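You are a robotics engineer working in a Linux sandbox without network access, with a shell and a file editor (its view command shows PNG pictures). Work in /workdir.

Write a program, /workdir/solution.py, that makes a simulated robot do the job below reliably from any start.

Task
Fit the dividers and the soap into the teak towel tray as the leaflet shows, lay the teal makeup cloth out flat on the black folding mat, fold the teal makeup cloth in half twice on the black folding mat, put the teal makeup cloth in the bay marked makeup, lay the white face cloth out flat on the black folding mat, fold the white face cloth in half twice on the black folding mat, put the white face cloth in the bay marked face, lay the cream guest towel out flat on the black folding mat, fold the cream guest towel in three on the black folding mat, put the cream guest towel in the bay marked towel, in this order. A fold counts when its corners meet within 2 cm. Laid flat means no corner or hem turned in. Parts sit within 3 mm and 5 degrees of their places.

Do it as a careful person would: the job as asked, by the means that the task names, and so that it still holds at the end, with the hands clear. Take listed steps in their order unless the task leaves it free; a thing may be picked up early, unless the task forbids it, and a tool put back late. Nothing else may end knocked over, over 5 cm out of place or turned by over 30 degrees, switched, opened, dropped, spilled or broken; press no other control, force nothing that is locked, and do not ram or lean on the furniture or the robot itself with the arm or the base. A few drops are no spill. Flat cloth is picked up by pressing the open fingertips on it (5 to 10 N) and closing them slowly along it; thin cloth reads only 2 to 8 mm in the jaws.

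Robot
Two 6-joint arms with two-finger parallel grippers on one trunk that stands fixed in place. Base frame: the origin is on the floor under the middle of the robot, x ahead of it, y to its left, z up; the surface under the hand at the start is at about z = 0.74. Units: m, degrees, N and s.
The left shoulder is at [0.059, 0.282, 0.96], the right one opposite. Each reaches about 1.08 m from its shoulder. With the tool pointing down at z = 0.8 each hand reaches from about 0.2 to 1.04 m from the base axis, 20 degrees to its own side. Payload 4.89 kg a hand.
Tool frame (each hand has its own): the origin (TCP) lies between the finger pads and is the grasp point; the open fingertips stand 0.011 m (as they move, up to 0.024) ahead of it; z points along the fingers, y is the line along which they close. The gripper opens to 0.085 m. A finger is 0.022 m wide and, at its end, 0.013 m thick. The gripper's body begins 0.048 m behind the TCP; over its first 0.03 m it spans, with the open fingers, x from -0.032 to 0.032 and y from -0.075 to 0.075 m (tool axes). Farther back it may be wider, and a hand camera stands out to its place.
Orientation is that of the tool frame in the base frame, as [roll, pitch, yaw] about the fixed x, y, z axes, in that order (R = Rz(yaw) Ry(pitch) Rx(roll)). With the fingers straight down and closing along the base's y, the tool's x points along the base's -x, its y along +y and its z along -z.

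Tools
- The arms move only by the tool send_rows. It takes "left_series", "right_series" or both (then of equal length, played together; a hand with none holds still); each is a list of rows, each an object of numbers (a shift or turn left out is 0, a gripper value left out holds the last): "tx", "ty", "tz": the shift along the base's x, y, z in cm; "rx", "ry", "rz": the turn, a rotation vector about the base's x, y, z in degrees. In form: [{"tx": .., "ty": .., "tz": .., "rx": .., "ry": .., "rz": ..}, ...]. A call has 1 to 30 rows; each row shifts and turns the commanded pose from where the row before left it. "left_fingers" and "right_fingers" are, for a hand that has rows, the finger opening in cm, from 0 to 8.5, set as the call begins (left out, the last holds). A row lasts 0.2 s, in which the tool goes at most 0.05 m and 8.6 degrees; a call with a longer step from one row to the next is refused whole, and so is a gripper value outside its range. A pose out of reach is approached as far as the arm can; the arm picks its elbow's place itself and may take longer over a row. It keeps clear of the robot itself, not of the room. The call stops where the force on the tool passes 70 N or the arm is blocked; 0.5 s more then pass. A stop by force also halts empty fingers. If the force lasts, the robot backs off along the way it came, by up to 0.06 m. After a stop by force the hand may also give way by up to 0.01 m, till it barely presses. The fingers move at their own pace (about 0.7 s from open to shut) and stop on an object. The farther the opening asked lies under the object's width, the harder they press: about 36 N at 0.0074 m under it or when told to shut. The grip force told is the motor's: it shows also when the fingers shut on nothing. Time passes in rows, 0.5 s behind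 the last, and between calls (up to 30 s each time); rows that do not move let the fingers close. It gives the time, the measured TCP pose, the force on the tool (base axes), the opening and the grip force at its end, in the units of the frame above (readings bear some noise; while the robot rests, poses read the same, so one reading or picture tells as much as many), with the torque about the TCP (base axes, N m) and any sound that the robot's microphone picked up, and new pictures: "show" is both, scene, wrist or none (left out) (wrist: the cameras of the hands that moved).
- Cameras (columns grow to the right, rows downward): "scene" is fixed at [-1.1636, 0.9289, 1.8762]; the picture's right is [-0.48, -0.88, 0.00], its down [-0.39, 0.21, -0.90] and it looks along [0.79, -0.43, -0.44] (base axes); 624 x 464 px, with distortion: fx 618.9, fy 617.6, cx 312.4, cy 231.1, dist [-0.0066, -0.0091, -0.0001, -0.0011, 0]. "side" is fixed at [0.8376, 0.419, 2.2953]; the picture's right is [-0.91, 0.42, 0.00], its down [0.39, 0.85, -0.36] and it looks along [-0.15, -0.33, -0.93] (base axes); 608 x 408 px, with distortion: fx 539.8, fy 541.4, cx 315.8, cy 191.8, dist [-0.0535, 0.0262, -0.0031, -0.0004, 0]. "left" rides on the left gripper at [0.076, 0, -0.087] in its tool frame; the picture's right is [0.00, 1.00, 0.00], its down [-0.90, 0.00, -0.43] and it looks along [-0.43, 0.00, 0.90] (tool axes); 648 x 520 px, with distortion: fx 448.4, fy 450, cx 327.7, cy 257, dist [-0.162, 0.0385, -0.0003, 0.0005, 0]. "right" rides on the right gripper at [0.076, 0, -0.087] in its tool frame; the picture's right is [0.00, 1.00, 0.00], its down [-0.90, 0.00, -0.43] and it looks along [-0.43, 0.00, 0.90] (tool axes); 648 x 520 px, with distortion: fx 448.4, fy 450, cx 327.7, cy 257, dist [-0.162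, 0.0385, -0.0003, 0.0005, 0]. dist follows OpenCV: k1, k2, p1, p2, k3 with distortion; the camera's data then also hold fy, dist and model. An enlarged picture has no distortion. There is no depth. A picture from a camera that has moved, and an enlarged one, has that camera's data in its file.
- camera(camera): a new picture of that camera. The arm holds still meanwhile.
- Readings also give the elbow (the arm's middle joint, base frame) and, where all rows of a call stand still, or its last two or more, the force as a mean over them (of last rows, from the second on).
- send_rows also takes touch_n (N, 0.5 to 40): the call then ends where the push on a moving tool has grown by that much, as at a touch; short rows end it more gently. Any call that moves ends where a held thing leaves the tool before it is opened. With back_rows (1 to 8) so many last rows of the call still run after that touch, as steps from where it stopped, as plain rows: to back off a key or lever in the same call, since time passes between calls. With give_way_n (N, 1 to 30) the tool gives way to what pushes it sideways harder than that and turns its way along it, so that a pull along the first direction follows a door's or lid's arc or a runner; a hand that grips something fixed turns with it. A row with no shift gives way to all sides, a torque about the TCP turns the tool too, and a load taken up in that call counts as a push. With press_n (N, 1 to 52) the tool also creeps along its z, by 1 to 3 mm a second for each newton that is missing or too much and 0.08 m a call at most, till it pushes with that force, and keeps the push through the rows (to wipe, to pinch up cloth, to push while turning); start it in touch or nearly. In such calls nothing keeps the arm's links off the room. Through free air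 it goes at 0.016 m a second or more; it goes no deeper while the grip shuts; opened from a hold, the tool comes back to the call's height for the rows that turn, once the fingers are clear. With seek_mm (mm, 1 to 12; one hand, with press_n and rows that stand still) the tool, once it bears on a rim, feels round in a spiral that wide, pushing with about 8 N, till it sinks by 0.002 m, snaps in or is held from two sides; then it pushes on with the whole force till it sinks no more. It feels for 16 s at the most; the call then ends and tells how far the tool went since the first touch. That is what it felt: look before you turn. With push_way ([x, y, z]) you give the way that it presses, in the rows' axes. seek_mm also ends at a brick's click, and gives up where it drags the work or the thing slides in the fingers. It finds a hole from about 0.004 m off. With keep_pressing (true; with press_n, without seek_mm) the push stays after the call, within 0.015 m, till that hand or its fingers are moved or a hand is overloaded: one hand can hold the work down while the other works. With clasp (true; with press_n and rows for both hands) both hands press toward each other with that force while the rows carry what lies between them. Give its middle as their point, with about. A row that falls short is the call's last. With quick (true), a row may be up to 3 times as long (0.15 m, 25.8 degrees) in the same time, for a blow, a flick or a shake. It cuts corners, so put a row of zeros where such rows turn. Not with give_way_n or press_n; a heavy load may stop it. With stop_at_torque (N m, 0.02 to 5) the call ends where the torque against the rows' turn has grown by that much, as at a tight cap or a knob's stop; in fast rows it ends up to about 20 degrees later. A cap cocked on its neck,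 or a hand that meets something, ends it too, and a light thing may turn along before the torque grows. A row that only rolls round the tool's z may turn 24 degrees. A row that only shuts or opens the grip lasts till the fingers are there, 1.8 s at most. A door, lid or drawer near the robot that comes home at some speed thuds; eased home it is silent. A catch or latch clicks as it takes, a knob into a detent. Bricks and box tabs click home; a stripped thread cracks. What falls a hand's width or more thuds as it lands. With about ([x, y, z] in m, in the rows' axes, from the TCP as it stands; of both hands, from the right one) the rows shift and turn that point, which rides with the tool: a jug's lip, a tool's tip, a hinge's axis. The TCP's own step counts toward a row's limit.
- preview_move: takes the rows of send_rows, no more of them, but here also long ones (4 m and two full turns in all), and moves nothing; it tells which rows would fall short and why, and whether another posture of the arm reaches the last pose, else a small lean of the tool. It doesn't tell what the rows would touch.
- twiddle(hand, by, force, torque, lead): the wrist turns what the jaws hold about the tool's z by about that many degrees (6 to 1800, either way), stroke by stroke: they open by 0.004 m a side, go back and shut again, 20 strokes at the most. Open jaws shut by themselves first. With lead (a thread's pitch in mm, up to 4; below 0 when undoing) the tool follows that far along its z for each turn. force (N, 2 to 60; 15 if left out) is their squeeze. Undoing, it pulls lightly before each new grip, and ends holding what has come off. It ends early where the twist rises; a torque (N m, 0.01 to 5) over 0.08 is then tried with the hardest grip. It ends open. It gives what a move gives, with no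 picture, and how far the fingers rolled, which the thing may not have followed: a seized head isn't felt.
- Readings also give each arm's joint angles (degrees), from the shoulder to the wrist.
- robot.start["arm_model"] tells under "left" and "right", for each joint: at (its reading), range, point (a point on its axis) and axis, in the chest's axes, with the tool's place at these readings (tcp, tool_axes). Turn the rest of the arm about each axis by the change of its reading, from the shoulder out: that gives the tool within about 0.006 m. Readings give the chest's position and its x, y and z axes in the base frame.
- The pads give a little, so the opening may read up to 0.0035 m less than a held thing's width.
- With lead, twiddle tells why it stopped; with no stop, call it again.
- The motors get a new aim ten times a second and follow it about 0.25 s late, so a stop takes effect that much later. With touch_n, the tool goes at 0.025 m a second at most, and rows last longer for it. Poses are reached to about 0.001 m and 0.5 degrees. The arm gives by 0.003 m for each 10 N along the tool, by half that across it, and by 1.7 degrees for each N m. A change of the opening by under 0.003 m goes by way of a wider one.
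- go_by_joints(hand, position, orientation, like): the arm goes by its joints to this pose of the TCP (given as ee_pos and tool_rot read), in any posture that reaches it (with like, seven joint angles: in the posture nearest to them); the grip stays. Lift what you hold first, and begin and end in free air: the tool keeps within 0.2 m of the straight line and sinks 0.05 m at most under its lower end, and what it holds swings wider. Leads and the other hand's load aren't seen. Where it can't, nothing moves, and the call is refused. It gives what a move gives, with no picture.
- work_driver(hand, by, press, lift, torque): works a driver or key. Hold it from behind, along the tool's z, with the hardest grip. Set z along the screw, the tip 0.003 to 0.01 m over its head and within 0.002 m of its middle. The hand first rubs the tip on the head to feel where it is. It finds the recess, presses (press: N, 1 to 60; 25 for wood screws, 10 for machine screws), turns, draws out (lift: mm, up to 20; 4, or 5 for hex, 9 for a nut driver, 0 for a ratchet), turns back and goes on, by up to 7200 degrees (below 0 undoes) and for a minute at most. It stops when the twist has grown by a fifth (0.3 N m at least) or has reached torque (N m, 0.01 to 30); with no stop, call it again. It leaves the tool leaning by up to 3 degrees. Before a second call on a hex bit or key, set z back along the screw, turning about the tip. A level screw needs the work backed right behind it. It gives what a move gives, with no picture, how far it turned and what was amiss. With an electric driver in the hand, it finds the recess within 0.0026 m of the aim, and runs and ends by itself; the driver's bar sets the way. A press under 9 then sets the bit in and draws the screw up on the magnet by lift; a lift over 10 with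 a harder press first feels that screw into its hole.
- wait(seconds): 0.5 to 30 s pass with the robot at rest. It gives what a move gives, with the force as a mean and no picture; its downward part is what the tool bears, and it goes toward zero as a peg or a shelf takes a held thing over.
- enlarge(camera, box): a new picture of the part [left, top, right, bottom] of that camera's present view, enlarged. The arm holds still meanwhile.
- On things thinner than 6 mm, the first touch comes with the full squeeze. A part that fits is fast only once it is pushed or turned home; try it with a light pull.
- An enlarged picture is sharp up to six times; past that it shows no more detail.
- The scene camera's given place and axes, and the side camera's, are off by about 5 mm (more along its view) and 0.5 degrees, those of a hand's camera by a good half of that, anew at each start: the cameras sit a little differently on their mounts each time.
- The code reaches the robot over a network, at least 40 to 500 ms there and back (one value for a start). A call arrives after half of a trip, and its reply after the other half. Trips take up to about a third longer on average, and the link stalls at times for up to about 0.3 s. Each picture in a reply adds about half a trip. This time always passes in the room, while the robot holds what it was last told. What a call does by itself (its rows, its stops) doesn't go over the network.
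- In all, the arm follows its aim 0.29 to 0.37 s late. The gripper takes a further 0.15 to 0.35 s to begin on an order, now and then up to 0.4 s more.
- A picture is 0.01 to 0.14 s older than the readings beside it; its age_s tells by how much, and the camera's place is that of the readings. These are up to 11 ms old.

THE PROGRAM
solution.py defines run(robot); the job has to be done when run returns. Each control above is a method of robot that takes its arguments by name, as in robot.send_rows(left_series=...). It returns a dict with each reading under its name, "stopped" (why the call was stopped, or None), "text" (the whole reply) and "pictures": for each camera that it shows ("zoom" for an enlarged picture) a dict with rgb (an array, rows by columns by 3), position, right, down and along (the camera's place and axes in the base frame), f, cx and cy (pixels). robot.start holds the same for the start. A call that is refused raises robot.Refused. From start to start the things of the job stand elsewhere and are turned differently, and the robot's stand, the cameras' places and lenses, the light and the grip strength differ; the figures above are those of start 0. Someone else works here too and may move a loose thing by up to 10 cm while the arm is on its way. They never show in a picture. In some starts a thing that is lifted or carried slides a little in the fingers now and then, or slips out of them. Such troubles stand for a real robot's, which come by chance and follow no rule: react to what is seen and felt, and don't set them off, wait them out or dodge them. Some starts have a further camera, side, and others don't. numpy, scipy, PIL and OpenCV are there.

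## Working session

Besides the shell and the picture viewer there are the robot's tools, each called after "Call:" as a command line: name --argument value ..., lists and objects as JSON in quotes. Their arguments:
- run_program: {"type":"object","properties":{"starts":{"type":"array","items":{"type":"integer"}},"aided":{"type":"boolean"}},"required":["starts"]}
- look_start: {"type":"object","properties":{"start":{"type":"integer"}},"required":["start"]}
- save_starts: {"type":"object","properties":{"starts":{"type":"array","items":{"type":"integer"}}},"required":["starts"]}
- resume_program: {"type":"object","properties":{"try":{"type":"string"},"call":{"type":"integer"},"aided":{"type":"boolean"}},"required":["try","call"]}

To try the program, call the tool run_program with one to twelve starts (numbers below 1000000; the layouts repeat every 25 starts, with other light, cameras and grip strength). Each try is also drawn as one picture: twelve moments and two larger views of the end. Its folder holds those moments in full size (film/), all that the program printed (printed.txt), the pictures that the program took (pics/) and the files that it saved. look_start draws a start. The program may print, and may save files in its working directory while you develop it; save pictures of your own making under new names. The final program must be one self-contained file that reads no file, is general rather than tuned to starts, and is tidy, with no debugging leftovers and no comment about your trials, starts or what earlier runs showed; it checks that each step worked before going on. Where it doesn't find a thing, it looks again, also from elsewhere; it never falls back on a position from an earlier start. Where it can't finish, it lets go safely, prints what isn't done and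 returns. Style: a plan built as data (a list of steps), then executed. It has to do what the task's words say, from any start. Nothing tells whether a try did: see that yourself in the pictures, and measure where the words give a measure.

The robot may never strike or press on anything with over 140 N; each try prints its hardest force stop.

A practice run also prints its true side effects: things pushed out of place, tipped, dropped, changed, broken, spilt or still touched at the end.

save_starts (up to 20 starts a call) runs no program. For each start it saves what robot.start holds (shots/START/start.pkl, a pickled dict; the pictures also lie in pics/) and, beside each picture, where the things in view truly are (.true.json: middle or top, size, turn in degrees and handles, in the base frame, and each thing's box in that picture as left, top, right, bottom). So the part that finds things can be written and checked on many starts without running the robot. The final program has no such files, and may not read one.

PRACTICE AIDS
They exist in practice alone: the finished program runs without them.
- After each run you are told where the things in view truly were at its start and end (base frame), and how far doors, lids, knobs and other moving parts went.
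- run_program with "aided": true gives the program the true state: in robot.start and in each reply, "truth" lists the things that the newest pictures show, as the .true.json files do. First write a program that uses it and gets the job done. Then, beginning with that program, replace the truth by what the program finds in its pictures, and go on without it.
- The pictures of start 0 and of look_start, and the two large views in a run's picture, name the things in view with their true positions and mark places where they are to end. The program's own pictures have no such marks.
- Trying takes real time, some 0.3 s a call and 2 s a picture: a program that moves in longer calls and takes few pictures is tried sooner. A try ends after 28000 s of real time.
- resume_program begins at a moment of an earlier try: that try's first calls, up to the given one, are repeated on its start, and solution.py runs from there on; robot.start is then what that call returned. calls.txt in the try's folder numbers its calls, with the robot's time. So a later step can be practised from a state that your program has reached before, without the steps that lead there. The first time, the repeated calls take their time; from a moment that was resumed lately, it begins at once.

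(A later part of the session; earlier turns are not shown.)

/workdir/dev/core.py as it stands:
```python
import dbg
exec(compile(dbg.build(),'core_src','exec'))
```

```bash
cd /workdir; ls; ls dev tools; cat solution.py; wc -l dev/*.py
```

```text
dev
pics
runs
shots
solution.py
start0
tools
v
dev:
__pycache__
base.py
core.py
dbg.py
driver017.txt
fake.py
looks.py
off.py
old_p5.txt
old_p5b.txt
old_p5c.txt
p1_motion.py
p2_vision.py
p3_eyes.py
p4_parts.py
p5_cloth.py
replay.py
truth.py
vis.py

tools:
crop.py
grid.py
hems.py
last.sh
mont.py
pair.py
seq.py
states.sh
summ.py
import sys,os; sys.path.insert(0,'/workdir/dev')
import core,dbg,truth,numpy as np,itertools
from core import *
STARTS=[0,1,2,3,4,6,7,9,11,14,15,19]
SECOND=[dict(second='across',w2=0.044,w2b=0.042,inset2=0.006),
        dict(second='over',w2=0.048,low2=0.006,height=0.008),
        dict(second='diag',w2=0.048,low2=0.018,height=0,skew2=35),
        dict(second='across',w2=0.038,w2b=0.055,inset2=0.010),
        dict(second='one',w2=0.052,low2=0.012,height=0.009)]
STOW=[dict(w3=0.058,flip=True,low=0.014),dict(w3=0.058,flip=False,low=0.008),dict(w3=0.068,flip=True,low=0.010)]
def run(robot):
    spy=dbg.Spy(robot); dbg.hook(core,spy); n=STARTS.index(dbg.layout()) if dbg.layout() in STARTS else dbg.layout()
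    core.dice=np.random.default_rng(n); dbg.LIMIT[0]=900
    def main():
        a=Arms(spy); e=Eyes(a); e.calibrate(); t=TrayWork(a,e); w=ClothWork(a,e,t); dbg.snaps(core,spy,a,e)
        def attempt(f,*args):
            try: f(*args); return True
            except Trouble as x: spy.say('TROUBLE',f.__name__,x); print(f.__name__,str(x)[:40],end='; '); a.clear_away()
        if not os.environ.get('NORIGID'):
          for part in (LONG,SHORT,SOAP): attempt(t.fit,part) or attempt(t.fit,part)
        else: t.find_tray()
        k=3*n
        for i,(cloth,times) in enumerate(((CREAM,1),(TEAL,1),(WHITE,1)) if n%2 else ((TEAL,2),(WHITE,2))):
            while times>0:
                core.V.clear(); core.V.update(SECOND[k%5]); core.V.update(STOW[(n//2+i)%3]); k+=cloth is not CREAM
                spy.say('CLOTH',cloth.name,core.V); dbg.TAG[0]='heap'
                attempt(w.lay_flat,cloth,20); dbg.TAG[0]='flat'
                good=attempt(w.fold_in_three if cloth is CREAM else w.fold_twice,cloth); dbg.TAG[0]='pick'
                times=max(times-1,0 if good or os.environ.get('FAKE') else 1)
            attempt(w.stow,cloth)
        a.travel({h:e.parked(h) for h in HANDS})
    dbg.guarded(spy,main)
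  101 dev/base.py
    2 dev/core.py
  108 dev/dbg.py
   24 dev/fake.py
   20 dev/looks.py
   16 dev/off.py
  299 dev/p1_motion.py
  292 dev/p2_vision.py
   68 dev/p3_eyes.py
  289 dev/p4_parts.py
  555 dev/p5_cloth.py
    9 dev/replay.py
    6 dev/truth.py
   12 dev/vis.py
 1801 total
```

```bash
cd /workdir; cat dev/p5_cloth.py
```

```text
# ---------------------------------------------------------------- cloths

X, Y = np.eye(2)
PRESS = 7                                    # push of the open fingertips on cloth (N)
BEYOND = 0.004                               # how far outside a hem the outer fingertip comes down
SHUT = 0.011                                 # the opening at which a scoop has gathered its fold
HELD = 0.0013                                # the jaws read less than this when they are empty
dice = np.random.default_rng(0)
V = {}


class Cloth:
    """A cloth's colour test and size, and the middle and half sizes of its bay in the tray."""

    def __init__(self, name, colour, size, bay, bay_half):
        self.name, self.colour, self.size = name, colour, np.array(size)
        self.bay, self.bay_half = bay, np.array(bay_half)
        self.place = None


TEAL = Cloth("teal makeup cloth", is_teal, (0.25, 0.25), (0.091, 0.076), (0.088, 0.079))
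WHITE = Cloth("white face cloth", is_white, (0.25, 0.25), (-0.091, 0.076), (0.088, 0.079))
CREAM = Cloth("cream guest towel", is_cream, (0.25, 0.325), (0.031, -0.082), (0.148, 0.073))


class Hem:
    """A stretch of outline that two hands could take, with the cloth to its left.

    full is the length of the cloth's side if the stretch runs from corner to corner."""

    def __init__(self, start, end, worth, full=None, angles=(90, 90)):
        self.start, self.end, self.worth, self.full, self.angles = start, end, worth, full, angles
        self.length = np.linalg.norm(end - start)
        self.along = unit(end - start)
        self.inward = across(self.along)


def is_square(corner):
    return abs(corner.angle - 90) < 15 and corner.blunt < 0.007 and min(corner.reach) >= 25


def hems_of(blob, cloth):
    """Whole sides between two corners and straight runs from a square corner, the likeliest true hems first."""
    corners, outline, hems = corners_of(blob), blob.outline, []
    for a, b in itertools.permutations(corners, 2):
        length = np.linalg.norm(b.point - a.point)
        full = min(cloth.size[cloth.size > length - 0.012], default=np.inf)
        if length < 0.82 * full or not (is_square(a) or is_square(b)) or max(a.angle, b.angle) > 140:
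            continue
        between = np.roll(outline, -a.index, 0)[:(b.index - a.index) % len(outline) + 1]
        depth = (between - a.point) @ across(unit(b.point - a.point))
        if depth.min() > -0.013 and depth.max() < 0.035:
            flaws = 0.0015 * (abs(a.angle - 90) + abs(b.angle - 90)) + 2 * np.ptp(depth)
            hems.append(Hem(a.point, b.point, 0.5 * length / full - flaws, full, (a.angle, b.angle)))
    for corner in filter(is_square, corners):
        for step, run in zip((1, -1), corner.reach):
            end = outline[(corner.index + step * (run - 10)) % len(outline)]
            length = np.linalg.norm(end - corner.point)
            if 0.09 < length < cloth.size.max():
                worth = length - 0.003 * abs(corner.angle - 90) + 0.0003 * min(min(corner.reach), 100)
                hems.append(Hem(*(corner.point, end)[::step], worth))
    return sorted(hems, key=lambda hem: -hem.worth)


class Sheet:
    """A patch taken as four-cornered: its axes are those nearest to the base's x and y."""

    def __init__(self, blob):
        self.blob = blob
        frame = blob.rectangle()
        turn = wrap(heading(frame[1] - frame[0]), 90)
        self.marks = [np.argmax(blob.outline @ way(turn + 45 + 90 * k)) for k in range(4)]
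        self.corners = far_left, near_left, near_right, far_right = blob.outline[self.marks]
        self.middle = self.corners.mean(0)
        spans = np.array([far_left + far_right - near_left - near_right, far_left + near_left - far_right - near_right]) / 2
        self.size = np.linalg.norm(spans, axis=1)
        self.x, self.y = spans / self.size[:, None]
        self.sides = np.linalg.norm(np.roll(self.corners, -1, 0) - self.corners, axis=1)
        self.diagonals = np.linalg.norm(self.corners[:2] - self.corners[2:], axis=1)

    def dents(self):
        """How far each side bends inward from the line between its corners."""
        outline = self.blob.outline
        return np.array([((np.roll(outline, -a, 0)[:(b - a) % len(outline) + 1] - outline[a])
                          @ across(unit(outline[b] - outline[a]))).max() for a, b in zip(self.marks, np.roll(self.marks, -1))])

    def is_flat(self, cloth):
        return (self.blob.area > 0.95 * cloth.size.prod() and (self.sides > np.tile(cloth.size, 2) - 0.016).all()
                and (self.diagonals > np.linalg.norm(cloth.size) - 0.02).all() and self.dents().max() < 0.008)


def edge_drop(q):
    """How much lower than the fingertips' middle their edge stands when the hand leans."""
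    return 0.011 * np.sin(np.radians(np.linalg.norm(q[4:])))


def drawn_back(opening):
    """How far the fingertips draw back when the jaws open that wide."""
    return 0.013 * (opening / WIDE) ** 2.5


def scoop_depth(opening):
    """How far inside the cloth's edge a scoop ends."""
    return opening - BEYOND - SHUT / 2


class Hold:
    """Two hands on one line of cloth; angle is the way from the right hand to the left."""

    def __init__(self, middle, span, angle, twists, toes):
        self.middle, self.span, self.angle, self.twists, self.toes = middle, span, angle, twists, toes

    def poses(self, middle, z, angle, slack=0.0, lean=(0, 0)):
        return {h: pose(middle + SIDE[h] * way(angle) * (self.span - slack) / 2, z, angle + self.twists[h],
                        lean - SIDE[h] * self.toes[h] * way(angle)) for h in HANDS}

    def route(self, stations):
        """Both hands' poses at the grip and at each station, or None if the arms can't pass through them."""
        both = self.poses(self.middle, MAT, self.angle)
        route = [paired(both, {h: way(q[3]) for h, q in both.items()}, 0.06)]
        for station in stations:
            if route[-1] is None:
                return None
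            route.append(paired(self.poses(*station)))
        if route[-1] is None:
            return None
        halfway = [{h: (a[h] + b[h]) / 2 for h in HANDS} for a, b in zip(route, route[1:])]
        if all(arm_gap(both) > 0.008 and all(in_reach(h, both[h], 0.813) for h in HANDS) for both in halfway):
            return route


def best_route(a, b, stations_for, toes=(0, 0), skews=(0, 0)):
    """The least strained way for two hands to take the points a and b and pass through the hold's stations.

    The jaws close across the line between the points, but for the skews."""
    found = []
    for step in (1, -1):
        (right, left), toe, skew = (a, b)[::step], toes[::step], skews[::step]
        angle = wrap(heading(left - right) - 90) + 90
        for inward in ((0, 0), (180, 0), (0, 180)) if -20 < angle < 200 else ():
            hold = Hold((a + b) / 2, np.linalg.norm(b - a), angle,
                        {"right": skew[0] - inward[0], "left": skew[1] + inward[1] - 180}, {"right": toe[0], "left": toe[1]})
            route = hold.route(stations_for(hold))
            if route:
                strain = sum(np.linalg.norm(q[4:]) for q in route[0].values()) + abs(angle - 90) / 2 + 0.05 * sum(inward)
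                found.append((strain, hold, route))
                break
    if not found:
        raise Trouble("the two hands can't take the cloth there")
    return min(found, key=lambda option: option[0])[1:]


def tracks(route):
    return {h: [both[h] for both in route] for h in route[0]}


class ClothWork:
    """Lays cloths flat, folds them and puts them in their bays."""

    def __init__(self, arms, eyes, trays):
        self.arms, self.eyes, self.trays = arms, eyes, trays
        self.led = None
        self.crease = X

    @property
    def mat(self):
        return self.eyes.mat

    def lane(self, right, left):
        """A point on the mat within those limits of its middle, towards where both arms reach well."""
        return self.mat + Y * np.clip(0.4 * (0.03 - self.mat[1]), -right, left)

    def look(self, cloth, distance=0.5):
        areas = [self.mat + offset for offset in ((0.08, 0.33), (0.22, 0.08), (0, 0), (0, 0.5), (0.25, 0.45))]
        target = areas.pop(0) if cloth.place is None else cloth.place
        for _ in range(9):
            view = self.eyes.view("left" if target[1] > -0.02 else "right", target, distance)
            chart = Chart(view, target, (0.24, 0.36), MAT + 0.002)
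            room = (chart.xy[..., 1] > self.mat[1] - 0.21) & (chart.xy[..., 0] > self.mat[0] - 0.19)
            blob = next(iter(chart.blobs(cloth.colour(chart) & room, 0.005)), None)
            draw(chart, blob, cloth)
            if blob and blob.whole:
                cloth.place = blob.middle
                return blob
            if not blob and not areas:
                break
            target, distance = blob.middle if blob else areas.pop(0), 0.6
        raise Trouble(f"the {cloth.name} is not in sight")

    # -- taking hold and letting go

    def clears_tray(self, q):
        knuckles = [q[:2] + s * 0.055 * way(q[3] + 90) - 0.05 * np.radians(q[4:]) for s in (1, -1)]
        return min(self.trays.tray.distance(p) for p in knuckles) > 0.025

    def pinch(self, grips, opening, toward=np.zeros(2), tilt=0.0, scoop=0, least=HELD, alone=True):
        """Presses the open fingertips on the cloth and shuts them, so that the hands end in those poses.

        In a scoop, made in so many steps, the inner fingertip stays where it is and the outer one gathers up
        every layer of an edge. toward tells which side the cloth is on."""
        arms = self.arms
        inward = {h: way(q[3] + 90) * np.sign(way(q[3] + 90) @ toward) for h, q in grips.items()}
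        grips = {h: q + pose(-inward[h] * bool(scoop) * (opening - SHUT) / 2, edge_drop(q), 0, tilt * inward[h])
                 for h, q in grips.items()}
        goals = {h: self.eyes.parked(h, *grips.values()) for h in HANDS if alone}
        goals.update({h: shifted(q, z=0.06) for h, q in grips.items()})
        arms.travel(goals, fingers={h: opening for h in grips})
        for _ in range(2):
            arms.go({h: shifted(q, z=0.005) for h, q in grips.items()}, speed=0.1)
            arms.stay(grips, 4, press_n=PRESS)
            widths = np.linspace(opening, SHUT, scoop + 1)
            for before, width in zip(widths, widths[1:]):
                arms.go({h: shifted(arms.aim[h], inward[h] * (before - width) / 2) for h in grips}, speed=0.012,
                        press_n=PRESS, fingers={h: width for h in grips})
            arms.stay(grips, 4, press_n=PRESS, fingers={h: 0 for h in grips})
            note("closed", [(h, arms.width(h), arms.reading[h + "_grasp_force"]) for h in grips])
            weak = [h for h in grips if arms.reading[h + "_grasp_force"] < 18]
            if weak:
                arms.go({h: shifted(arms.aim[h], z=0.005) for h in weak},
                        fingers={h: max(0.0032, arms.width(h) + 0.0005) for h in weak})
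                arms.stay(weak, fingers={h: 0 for h in weak})
            note("pinched", opening, [(h, arms.width(h), arms.reading[h + "_grasp_force"], round(np.linalg.norm(q[4:]))) for h, q in grips.items()])
            grips = {h: shifted(q, 0.005 * inward[h]) for h, q in grips.items() if arms.width(h) < least}
            if not grips:
                return
            opening += 0.01
            arms.go({h: shifted(q, z=0.025) for h, q in grips.items()}, fingers={h: opening for h in grips}, rest=2)
        raise Trouble("the pinch is empty")

    def rise(self, hands, by=0.07):
        self.arms.go({h: leaned(h, shifted(self.arms.aim[h], z=by)) for h in hands})

    def let_go(self, hands, opening=0.035):
        self.arms.stay(hands, fingers={h: opening for h in hands})
        self.rise(hands)

    def brush_out(self, hands, forward, height, opening=0.05):
        """Lets go of a hem and strokes it forward with the rear fingertips, so that it unrolls."""
        arms = self.arms
        low = {h: np.r_[arms.aim[h][:2], MAT + height + edge_drop(arms.aim[h]) - drawn_back(opening), arms.aim[h][3:]] for h in hands}
        arms.stay(hands, fingers={h: opening for h in hands})
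        snap("open")
        arms.go({h: [low[h], leaned(h, shifted(low[h], (opening + 0.015) * forward))] for h in hands}, speed=0.06)
        self.rise(hands)

    def slip_out(self, forward, upright):
        """Lets go of a crease, draws the fingers off it and takes the hands up to those poses."""
        arms = self.arms
        arms.stay(HANDS, fingers={h: 0.02 for h in HANDS})
        arms.go({h: [leaned(h, shifted(q, 0.022 * forward, 0.014)), leaned(h, shifted(q, 0.025 * forward, 0.05))]
                 for h, q in arms.aim.items()}, speed=0.1)
        arms.go(upright)

    # -- laying flat

    def drag_out(self, cloth, blob):
        """Hangs the cloth from one outlying point and trails it onto the mat, which leaves a corner at its tail."""
        arms, hand = self.arms, "left"
        along = way(np.clip(72 + heading(self.mat), 65, 100))
        corner = max(corners_of(blob), key=lambda c: np.linalg.norm(c.point - blob.middle) - 0.001 * abs(c.angle - 85)
                     + 0.0005 * min(min(c.reach), 60) - 3 * max(0, np.linalg.norm(c.point - shoulder(hand)[:2]) - 0.92)
                     - (self.trays.tray.distance(c.point) < 0.06) + 0.04 * dice.random()
                     - 0.5 * (self.last == "drag") * (c.point - blob.middle) @ along)
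        note("drag_out", corner.point, corner.angle)
        q = pose(corner.point + 0.03 * corner.inward, MAT + 0.07, wrap(heading(corner.inward) + 30, 180) - 30)
        self.pinch({hand: shifted(leaned(hand, q, way(q[3])), z=-0.07)}, 0.05, least=0.0016)
        length = np.linalg.norm(cloth.size)
        q = arms.aim[hand]
        start = self.lane(0.0, 0.03) - (0.01, 0) - 0.165 * along
        end = start + along * (length - 0.04)
        yaw = np.clip(wrap(heading(-along) + q[3] - heading(corner.inward) + 30) - 30, -150, 120)
        arms.go({hand: [leaned(hand, pose(q[:2] - (0.04, 0), TABLE + length * 0.8, q[3])),
                        leaned(hand, pose(start, MAT + length, yaw)),
                        leaned(hand, pose(end - 0.06 * along, MAT + 0.04, yaw)),
                        leaned(hand, pose(end, MAT + 0.012, yaw))]})
        cloth.place = self.mat
        self.let_go([hand])

    def plan_spread(self, cloth, blob, hem):
        """How to hang the cloth from two points of a hem and trail it onto the mat, its other face up."""
        drop = cloth.size.sum() - hem.full if hem.full else 0.9 * np.linalg.norm(cloth.size)
        spare = MAT_HALF[1] - (hem.full or hem.length) / 2 - 0.018
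        lane = self.lane(min(spare, 0.03 * bool(hem.full)), min(spare, 0.07))
        angle = 90 + (0 if hem.full else np.clip(1.1 * heading(self.mat), -25, 25))

        def stations(hold):
            hold.forward = f = way(angle - 90) * np.sign(way(hold.angle - 90) @ hem.inward)
            end = lane + f * (min(drop, 0.29) / 2 - 0.04)
            start = end - f * min(drop + 0.02, 0.31)
            hold.stations = [(hold.middle + 0.3 * drop * hem.inward, MAT + 0.7 * drop, hold.angle, 0.008),
                             ((hold.middle + start) / 2, MAT + drop + 0.03, (hold.angle + angle) / 2, 0.008),
                             (start, MAT + drop + 0.01, angle, 0.003), (end - 0.05 * f, MAT + 0.05, angle, 0.003),
                             (end, MAT + 0.028, angle, 0.003)]
            return hold.stations

        skews, opening, scoop = (0, 0), 0.044, 0
        if hem.worth is None:
            ends = [hem.start + 0.024 * hem.along, hem.end - 0.024 * hem.along]
        elif hem.full and V["skew"]:
            opening, scoop = 0.042, 2
            skews = [s * np.clip(90 - angle / 2, 30, 60) for s, angle in zip((-1, 1), hem.angles)]
            inwards = [way(heading(hem.inward) + skew) for skew in skews]
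            ends = [blob.exit(p + 0.02 * d, -d) + scoop_depth(opening) * d for p, d in zip((hem.start, hem.end), inwards)]
        else:
            opening, inset = 0.034, np.clip(0.1 * hem.length, 0.013, V["inset"])
            ends = [blob.exit(p + inset * s * hem.along + 0.02 * hem.inward, -hem.inward) + (opening / 2 - BEYOND) * hem.inward
                    for p, s in ((hem.start, 1), (hem.end, -1))]
        hold, route = best_route(*ends, stations, skews=skews)
        if not all(self.clears_tray(q) for q in route[0].values()):
            raise Trouble("the hem lies too near the tray")
        hold.opening, hold.scoop = opening, scoop
        hold.give = 0.08 if hem.worth is None else hem.full - 0.006 - hem.length if hem.full else 0
        return hold, route

    def spread(self, cloth, hem, hold, route):
        arms = self.arms
        note("spread", hem.start, hem.end, round(hem.length, 3), hem.full, round(hold.angle), {h: round(t) for h, t in hold.twists.items()}, hold.forward, V)
        self.pinch(route[0], hold.opening, hem.inward, 1.5 * bool(hem.worth), hold.scoop)
        cloth.place = self.mat
        if hold.give > 0.008:
            arms.go(route[1])
            apart = {h: shifted(q, SIDE[h] * way(hold.angle) * (hold.give + 0.008) / 2) for h, q in route[1].items()}
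            if all(in_reach(h, q) for h, q in apart.items()):
                taut = arms.go(apart, speed=0.015, touch_n=2.5)
                before, hold.span = hold.span, np.linalg.norm((arms.aim["left"] - arms.aim["right"])[:2]) - 0.004 * taut
                note("stretched", taut, before, hold.span, hold.give)
                route = hold.route(hold.stations) or route
        arms.go(tracks(route[1 + (hold.give > 0.008):4]), rest=3)
        arms.go(tracks(route[4:]), speed=0.16)
        self.led = hold.forward
        if hem.full and V["rel"] == "sweep":
            self.brush_out(HANDS, hold.forward, 0.011)
        else:
            self.let_go(HANDS, 0.05)

    def unfold(self, cloth, blob, afresh):
        """One move that should leave the cloth flatter; returns its kind."""
        V.update(skew=int(dice.integers(2)), rel=["drop", "sweep"][dice.integers(2)], inset=[0.015, 0.024][dice.integers(2)])
        V["tag"] = ("diag" if V["skew"] else f"par{round(1000 * V['inset'])}") + V["rel"]
        hems = hems_of(blob, cloth)
        for hem in hems:
            hem.worth += 0.04 * dice.random() + 0.15 * ((hem.full or 0) > cloth.size[0])
            if self.led is not None:
                hem.worth += -0.25 * (hem.inward @ self.led < -0.7) + 0.03 * (bool(hem.full) and hem.inward @ self.led > 0.7)
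        hems = [hem for hem in sorted(hems, key=lambda hem: -hem.worth) if hem.worth > 0.1][:5]
        far = max(itertools.combinations([c.point + 0.01 * c.inward for c in corners_of(blob)], 2),
                  key=lambda pair: np.linalg.norm(pair[0] - pair[1]) + 0.03 * dice.random(), default=None)
        if far and np.linalg.norm(far[0] - far[1]) > 0.2 and self.last != "stretch":
            hems.append(Hem(*far, None))
        for hem in () if afresh else hems:
            try:
                hold, route = self.plan_spread(cloth, blob, hem)
            except Trouble:
                note("no route", hem.start, hem.end)
                continue
            self.spread(cloth, hem, hold, route)
            return "whole" if hem.full else "part" if hem.worth else "stretch"
        self.led = None
        self.drag_out(cloth, blob)
        return "drag"

    def on_mat(self, sheet):
        return (np.abs(sheet.corners - self.mat) < MAT_HALF + 0.008).all()

    def lay_flat(self, cloth, moves=30):
        self.last, self.led, best, stalls = None, None, 0.0, 0
        for _ in range(moves):
            blob = self.look(cloth)
            sheet, spread = Sheet(blob), blob.area / cloth.size.prod()
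            note("STATE", self.last, round(spread, 3), 1000 * sheet.sides, 1000 * sheet.diagonals, 1000 * sheet.dents(), 1000 * (sheet.middle - self.mat))
            if sheet.is_flat(cloth) and self.on_mat(sheet):
                return
            snap("time")
            if spread > best + 0.04 or spread > 0.8 or self.last == "drag":
                best, stalls = spread, 0
            try:
                self.last = self.unfold(cloth, blob, stalls >= 4 or np.linalg.norm(blob.middle - self.mat) > 0.23)
                stalls += 1
                snap(None, self.last)
            except Trouble as trouble:
                note("TROUBLE", trouble)
                snap(None, "fail")
                stalls += 0.5
                self.arms.clear_away()
        raise Trouble(f"the {cloth.name} won't lie flat")

    # -- folding

    def halving_stations(self, length, forward, goal):
        """For a hold on a crease line: lets the halves hang and lays them down together around the goal."""
        half = length / 2
        end = goal + forward * (half / 2 - 0.015)

        def stations(hold):
            angle = hold.angle + wrap(heading(forward) + 90 - hold.angle, 180)
            return [(hold.middle, MAT + half + 0.02, hold.angle, 0.003),
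                    (end - forward * (half + 0.01), MAT + half + 0.015, angle, 0.003),
                    (end - 0.04 * forward, MAT + 0.035, angle, 0.003, -25 * forward),
                    (end, MAT + 0.014 + 0.0002 * max(hold.toes.values()), angle, 0.003, -35 * forward)]

        return stations

    def lay_halves(self, route, forward):
        self.arms.go(tracks(route[1:3]), speed=0.12, rest=2)
        snap("hang")
        self.arms.go(tracks(route[3:]), speed=0.1)
        self.slip_out(forward, route[2])

    def fold_first(self, sheet, side):
        far_left, near_left, near_right, far_right = sheet.corners
        ends = [(far_left + far_right) / 2 - 0.022 * sheet.x, (near_left + near_right) / 2 + 0.022 * sheet.x]
        hold, route = best_route(*ends, self.halving_stations(sheet.size[1], side * Y, self.lane(0.03, 0.06)))
        self.pinch(route[0], 0.042)
        self.lay_halves(route, side * Y)

    def fold_across(self, sheet, open_side, opening):
        """Takes both layers of the open edge by a scoop and the folded edge by a pinch, midway along."""
        arms = self.arms
        first = "left" if open_side[1] > 0 else "right"
        second = OTHER[first]
        points = {first: sheet.blob.exit(sheet.middle, open_side) - scoop_depth(opening) * open_side,
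                  second: sheet.blob.exit(sheet.middle, -open_side) + V["inset2"] * open_side}
        line = points["left"] - points["right"]
        hold = Hold((points["left"] + points["right"]) / 2, np.linalg.norm(line), heading(line),
                    {first: -90, second: -180 * (second == "left")}, {first: 24, second: 8})
        route = hold.route(self.halving_stations(sheet.size[0], -X, self.lane(0.06, 0.06) + 0.02 * X)(hold))
        if not route:
            raise Trouble("the two hands can't take the cloth there")
        note("across", [q[4:] for q in route[0].values()], arm_gap(route[0]))
        q = route[0][first]
        self.pinch({first: leaned(first, pose(q, MAT, q[3]), way(q[3]))}, opening, -open_side, 2.5, 3)
        arms.go({first: np.r_[arms.aim[first][:2], MAT + 0.008, q[3:]]}, speed=0.05)
        self.pinch({second: route[0][second]}, V["w2b"], alone=False)
        snap("grip")
        self.lay_halves(route, -X)
        self.crease = -X

    def fold_over(self, sheet, open_side, opening):
        """Scoops up both layers of the far end and lays them on the near end."""
        arms, blob, forward, depth = self.arms, sheet.blob, -sheet.x, scoop_depth(opening)
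        sides = [s * open_side for s in (1, -1)]
        tips, goals = ([blob.exit(blob.exit(sheet.middle + 0.045 * way_, side) - 0.012 * side, way_) + 0.012 * side for side in sides]
                       for way_ in (-forward, forward))
        if V["second"] == "diag":
            inwards = [unit(forward - np.tan(np.radians(V["skew2"])) * side) for side in sides]
            ends = [tip + depth * d for tip, d in zip(tips, inwards)]
            skews = [wrap(heading(d) - heading(forward)) for d in inwards]
        else:
            ends, skews = [tip + depth * forward - 0.015 * side for tip, side in zip(tips, sides)], (0, 0)
        start = np.mean(ends, 0)
        end = np.mean(goals, 0) - ((start - np.mean(tips, 0)) @ forward + 0.002) * forward
        radius = np.linalg.norm(end - start) / 2
        arc = [(start + (end - start) * t, MAT + 0.004 + z, t) for t, z in
               ((0.15, 0.6 * radius), (0.48, 0.9 * radius), (0.8, 0.6 * radius), (1, V["low2"]))]

        def stations(hold):
            turn = wrap(heading(goals[1] - goals[0]) - hold.angle, 180)
            return [(xy, z, hold.angle + t * turn, 0.002) for xy, z, t in arc]

        if V["second"] == "one":
            hand, yaw = "right" if self.mat[1] < 0.03 else "left", heading(sheet.x) + 90 * (1 if self.mat[1] < 0.03 else -1)
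            route = [{hand: leaned(hand, pose(xy, z, yaw), way(yaw))} for xy, z, _ in [(start, MAT, 0), *arc]]
        else:
            hold, route = best_route(*ends, stations, (2, 8) if V["second"] == "over" else (0, 0), skews)
        note("over", [q[3:] for q in route[0].values()])
        self.pinch(route[0], opening, forward, 2.5, 3)
        snap("grip")
        arms.go(tracks(route[1:3]), speed=0.1)
        snap("hang")
        arms.go(tracks(route[3:]), speed=0.1)
        if V["height"]:
            self.brush_out(list(route[0]), forward, V["height"])
        else:
            self.let_go(list(route[0]), 0.04)
        self.crease = sheet.x

    def fold_twice(self, cloth):
        side = 1 if self.mat[1] < 0.03 else -1
        snap(None, "first")
        self.fold_first(Sheet(self.look(cloth)), side)
        snap(None, "fold1")
        sheet = Sheet(self.look(cloth, 0.36))
        note("ONCE", 1000 * sheet.sides, 1000 * sheet.diagonals, 1000 * sheet.dents(), 1000 * (sheet.middle - self.mat))
        if np.abs(sheet.sides - (0.243, 0.122, 0.243, 0.122)).max() > 0.017:
            raise Trouble("the first fold is crooked")
        open_side = -side * sheet.y
        (self.fold_across if V["second"] == "across" else self.fold_over)(sheet, open_side, V["w2"])
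        snap(None, "fold2")
        sheet = Sheet(self.look(cloth, 0.3))
        note("TWICE", 1000 * sheet.sides, 1000 * sheet.diagonals, 1000 * sheet.dents(), 1000 * (sheet.middle - self.mat))
        snap("inspect", sheet.middle, -self.crease + 0.6 * open_side)
        if np.abs(sheet.size - 0.122).max() > 0.022:
            raise Trouble("the second fold is crooked")

    def fold_in_three(self, cloth):
        """Lifts the line a third of the way along and lays it on the far end, so that the towel lies in a Z."""
        arms = self.arms
        sheet = Sheet(self.look(cloth))
        third = sheet.size[1] / 3
        f = sheet.y * (1 if self.mat[1] < 0.03 else -1)
        line = sheet.middle - f * third / 2
        crease = line + f * third

        def stations(hold):
            return [(line + f * third * 0.3, MAT + third * 0.7, hold.angle, 0.003),
                    (crease - f * 0.005, MAT + third - 0.008, hold.angle, 0.003),
                    (crease + f * (third - 0.015) * 0.7, MAT + third * 0.6, hold.angle, 0.003),
                    (crease + f * (third - 0.02), MAT + 0.018, hold.angle, 0.003, -25 * f)]

        hold, route = best_route(*[sheet.blob.exit(line, s * sheet.x) - 0.022 * s * sheet.x for s in (1, -1)], stations)
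        note("three", hold.angle, hold.twists, [q[4:] for q in route[0].values()])
        self.pinch(route[0], 0.042)
        arms.go(tracks(route[1:3]), speed=0.1, rest=2)
        arms.go(tracks(route[3:]), speed=0.1)
        self.slip_out(f, route[2])
        self.crease = -X
        cloth.place = crease + f * third / 2
        snap(None, "fold3")
        sheet = Sheet(self.look(cloth, 0.36))
        note("THREE", 1000 * sheet.sides, 1000 * sheet.diagonals, 1000 * sheet.dents(), 1000 * (sheet.middle - self.mat))
        snap("inspect", sheet.middle - 0.08 * X, -X)
        if np.abs(sheet.size - (0.245, 0.108)).max() > 0.022:
            raise Trouble("the fold is crooked")

    # -- putting away

    def stow(self, cloth):
        """Scoops up one end of the folded cloth, carries it hanging and trails it into its bay."""
        arms, hand, opening = self.arms, "right", V["w3"]
        self.trays.find_tray()
        tray = self.trays.tray
        sheet = Sheet(self.look(cloth, 0.4))
        inward = -sheet.x * np.sign(sheet.x @ self.crease)
        length, depth = sheet.size[0], scoop_depth(opening)
        hang = length - depth
        q = pose(sheet.blob.exit(sheet.middle, -inward) + depth * inward, MAT + 0.06, heading(sheet.x) + 90)
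        self.pinch({hand: shifted(leaned(hand, q, way(q[3])), z=-0.06)}, opening, inward, 3, 3, least=0.004)
        snap("grip3")
        f = way(tray.yaw) * np.sign(inward[0]) * (1 if V["flip"] else -1)
        bay, yaw, high = tray.at(*cloth.bay), tray.yaw + 90, TRAY_RIM + hang + 0.035
        over = bay - f * (length / 2 - 0.05)
        arms.go({hand: [leaned(hand, p) for p in (pose(q[:2] + 0.3 * hang * inward, MAT + 0.7 * hang, q[3]),
                                                  pose(q[:2] + 0.5 * hang * inward, high, q[3]))]}, speed=0.12)
        snap("hang3")
        arms.go({hand: [leaned(hand, p) for p in (pose((q[:2] + over) / 2, high, yaw), pose(over, high, yaw))]}, speed=0.16, rest=2)
        end = bay + f * (length / 2 - depth - 0.006)
        arms.go({hand: [leaned(hand, p) for p in (pose(over, TRAY_FLOOR + hang + 0.022, yaw),
                                                  pose(bay - f * (length / 2 + 0.004), TRAY_FLOOR + hang + 0.012, yaw),
                                                  pose(end - 0.035 * f, TRAY_FLOOR + 0.035, yaw),
                                                  pose(end, TRAY_FLOOR + V["low"], yaw))]}, speed=0.08)
        snap("laid3")
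        self.let_go([hand], 0.045)
        snap("bay", bay, cloth)
```

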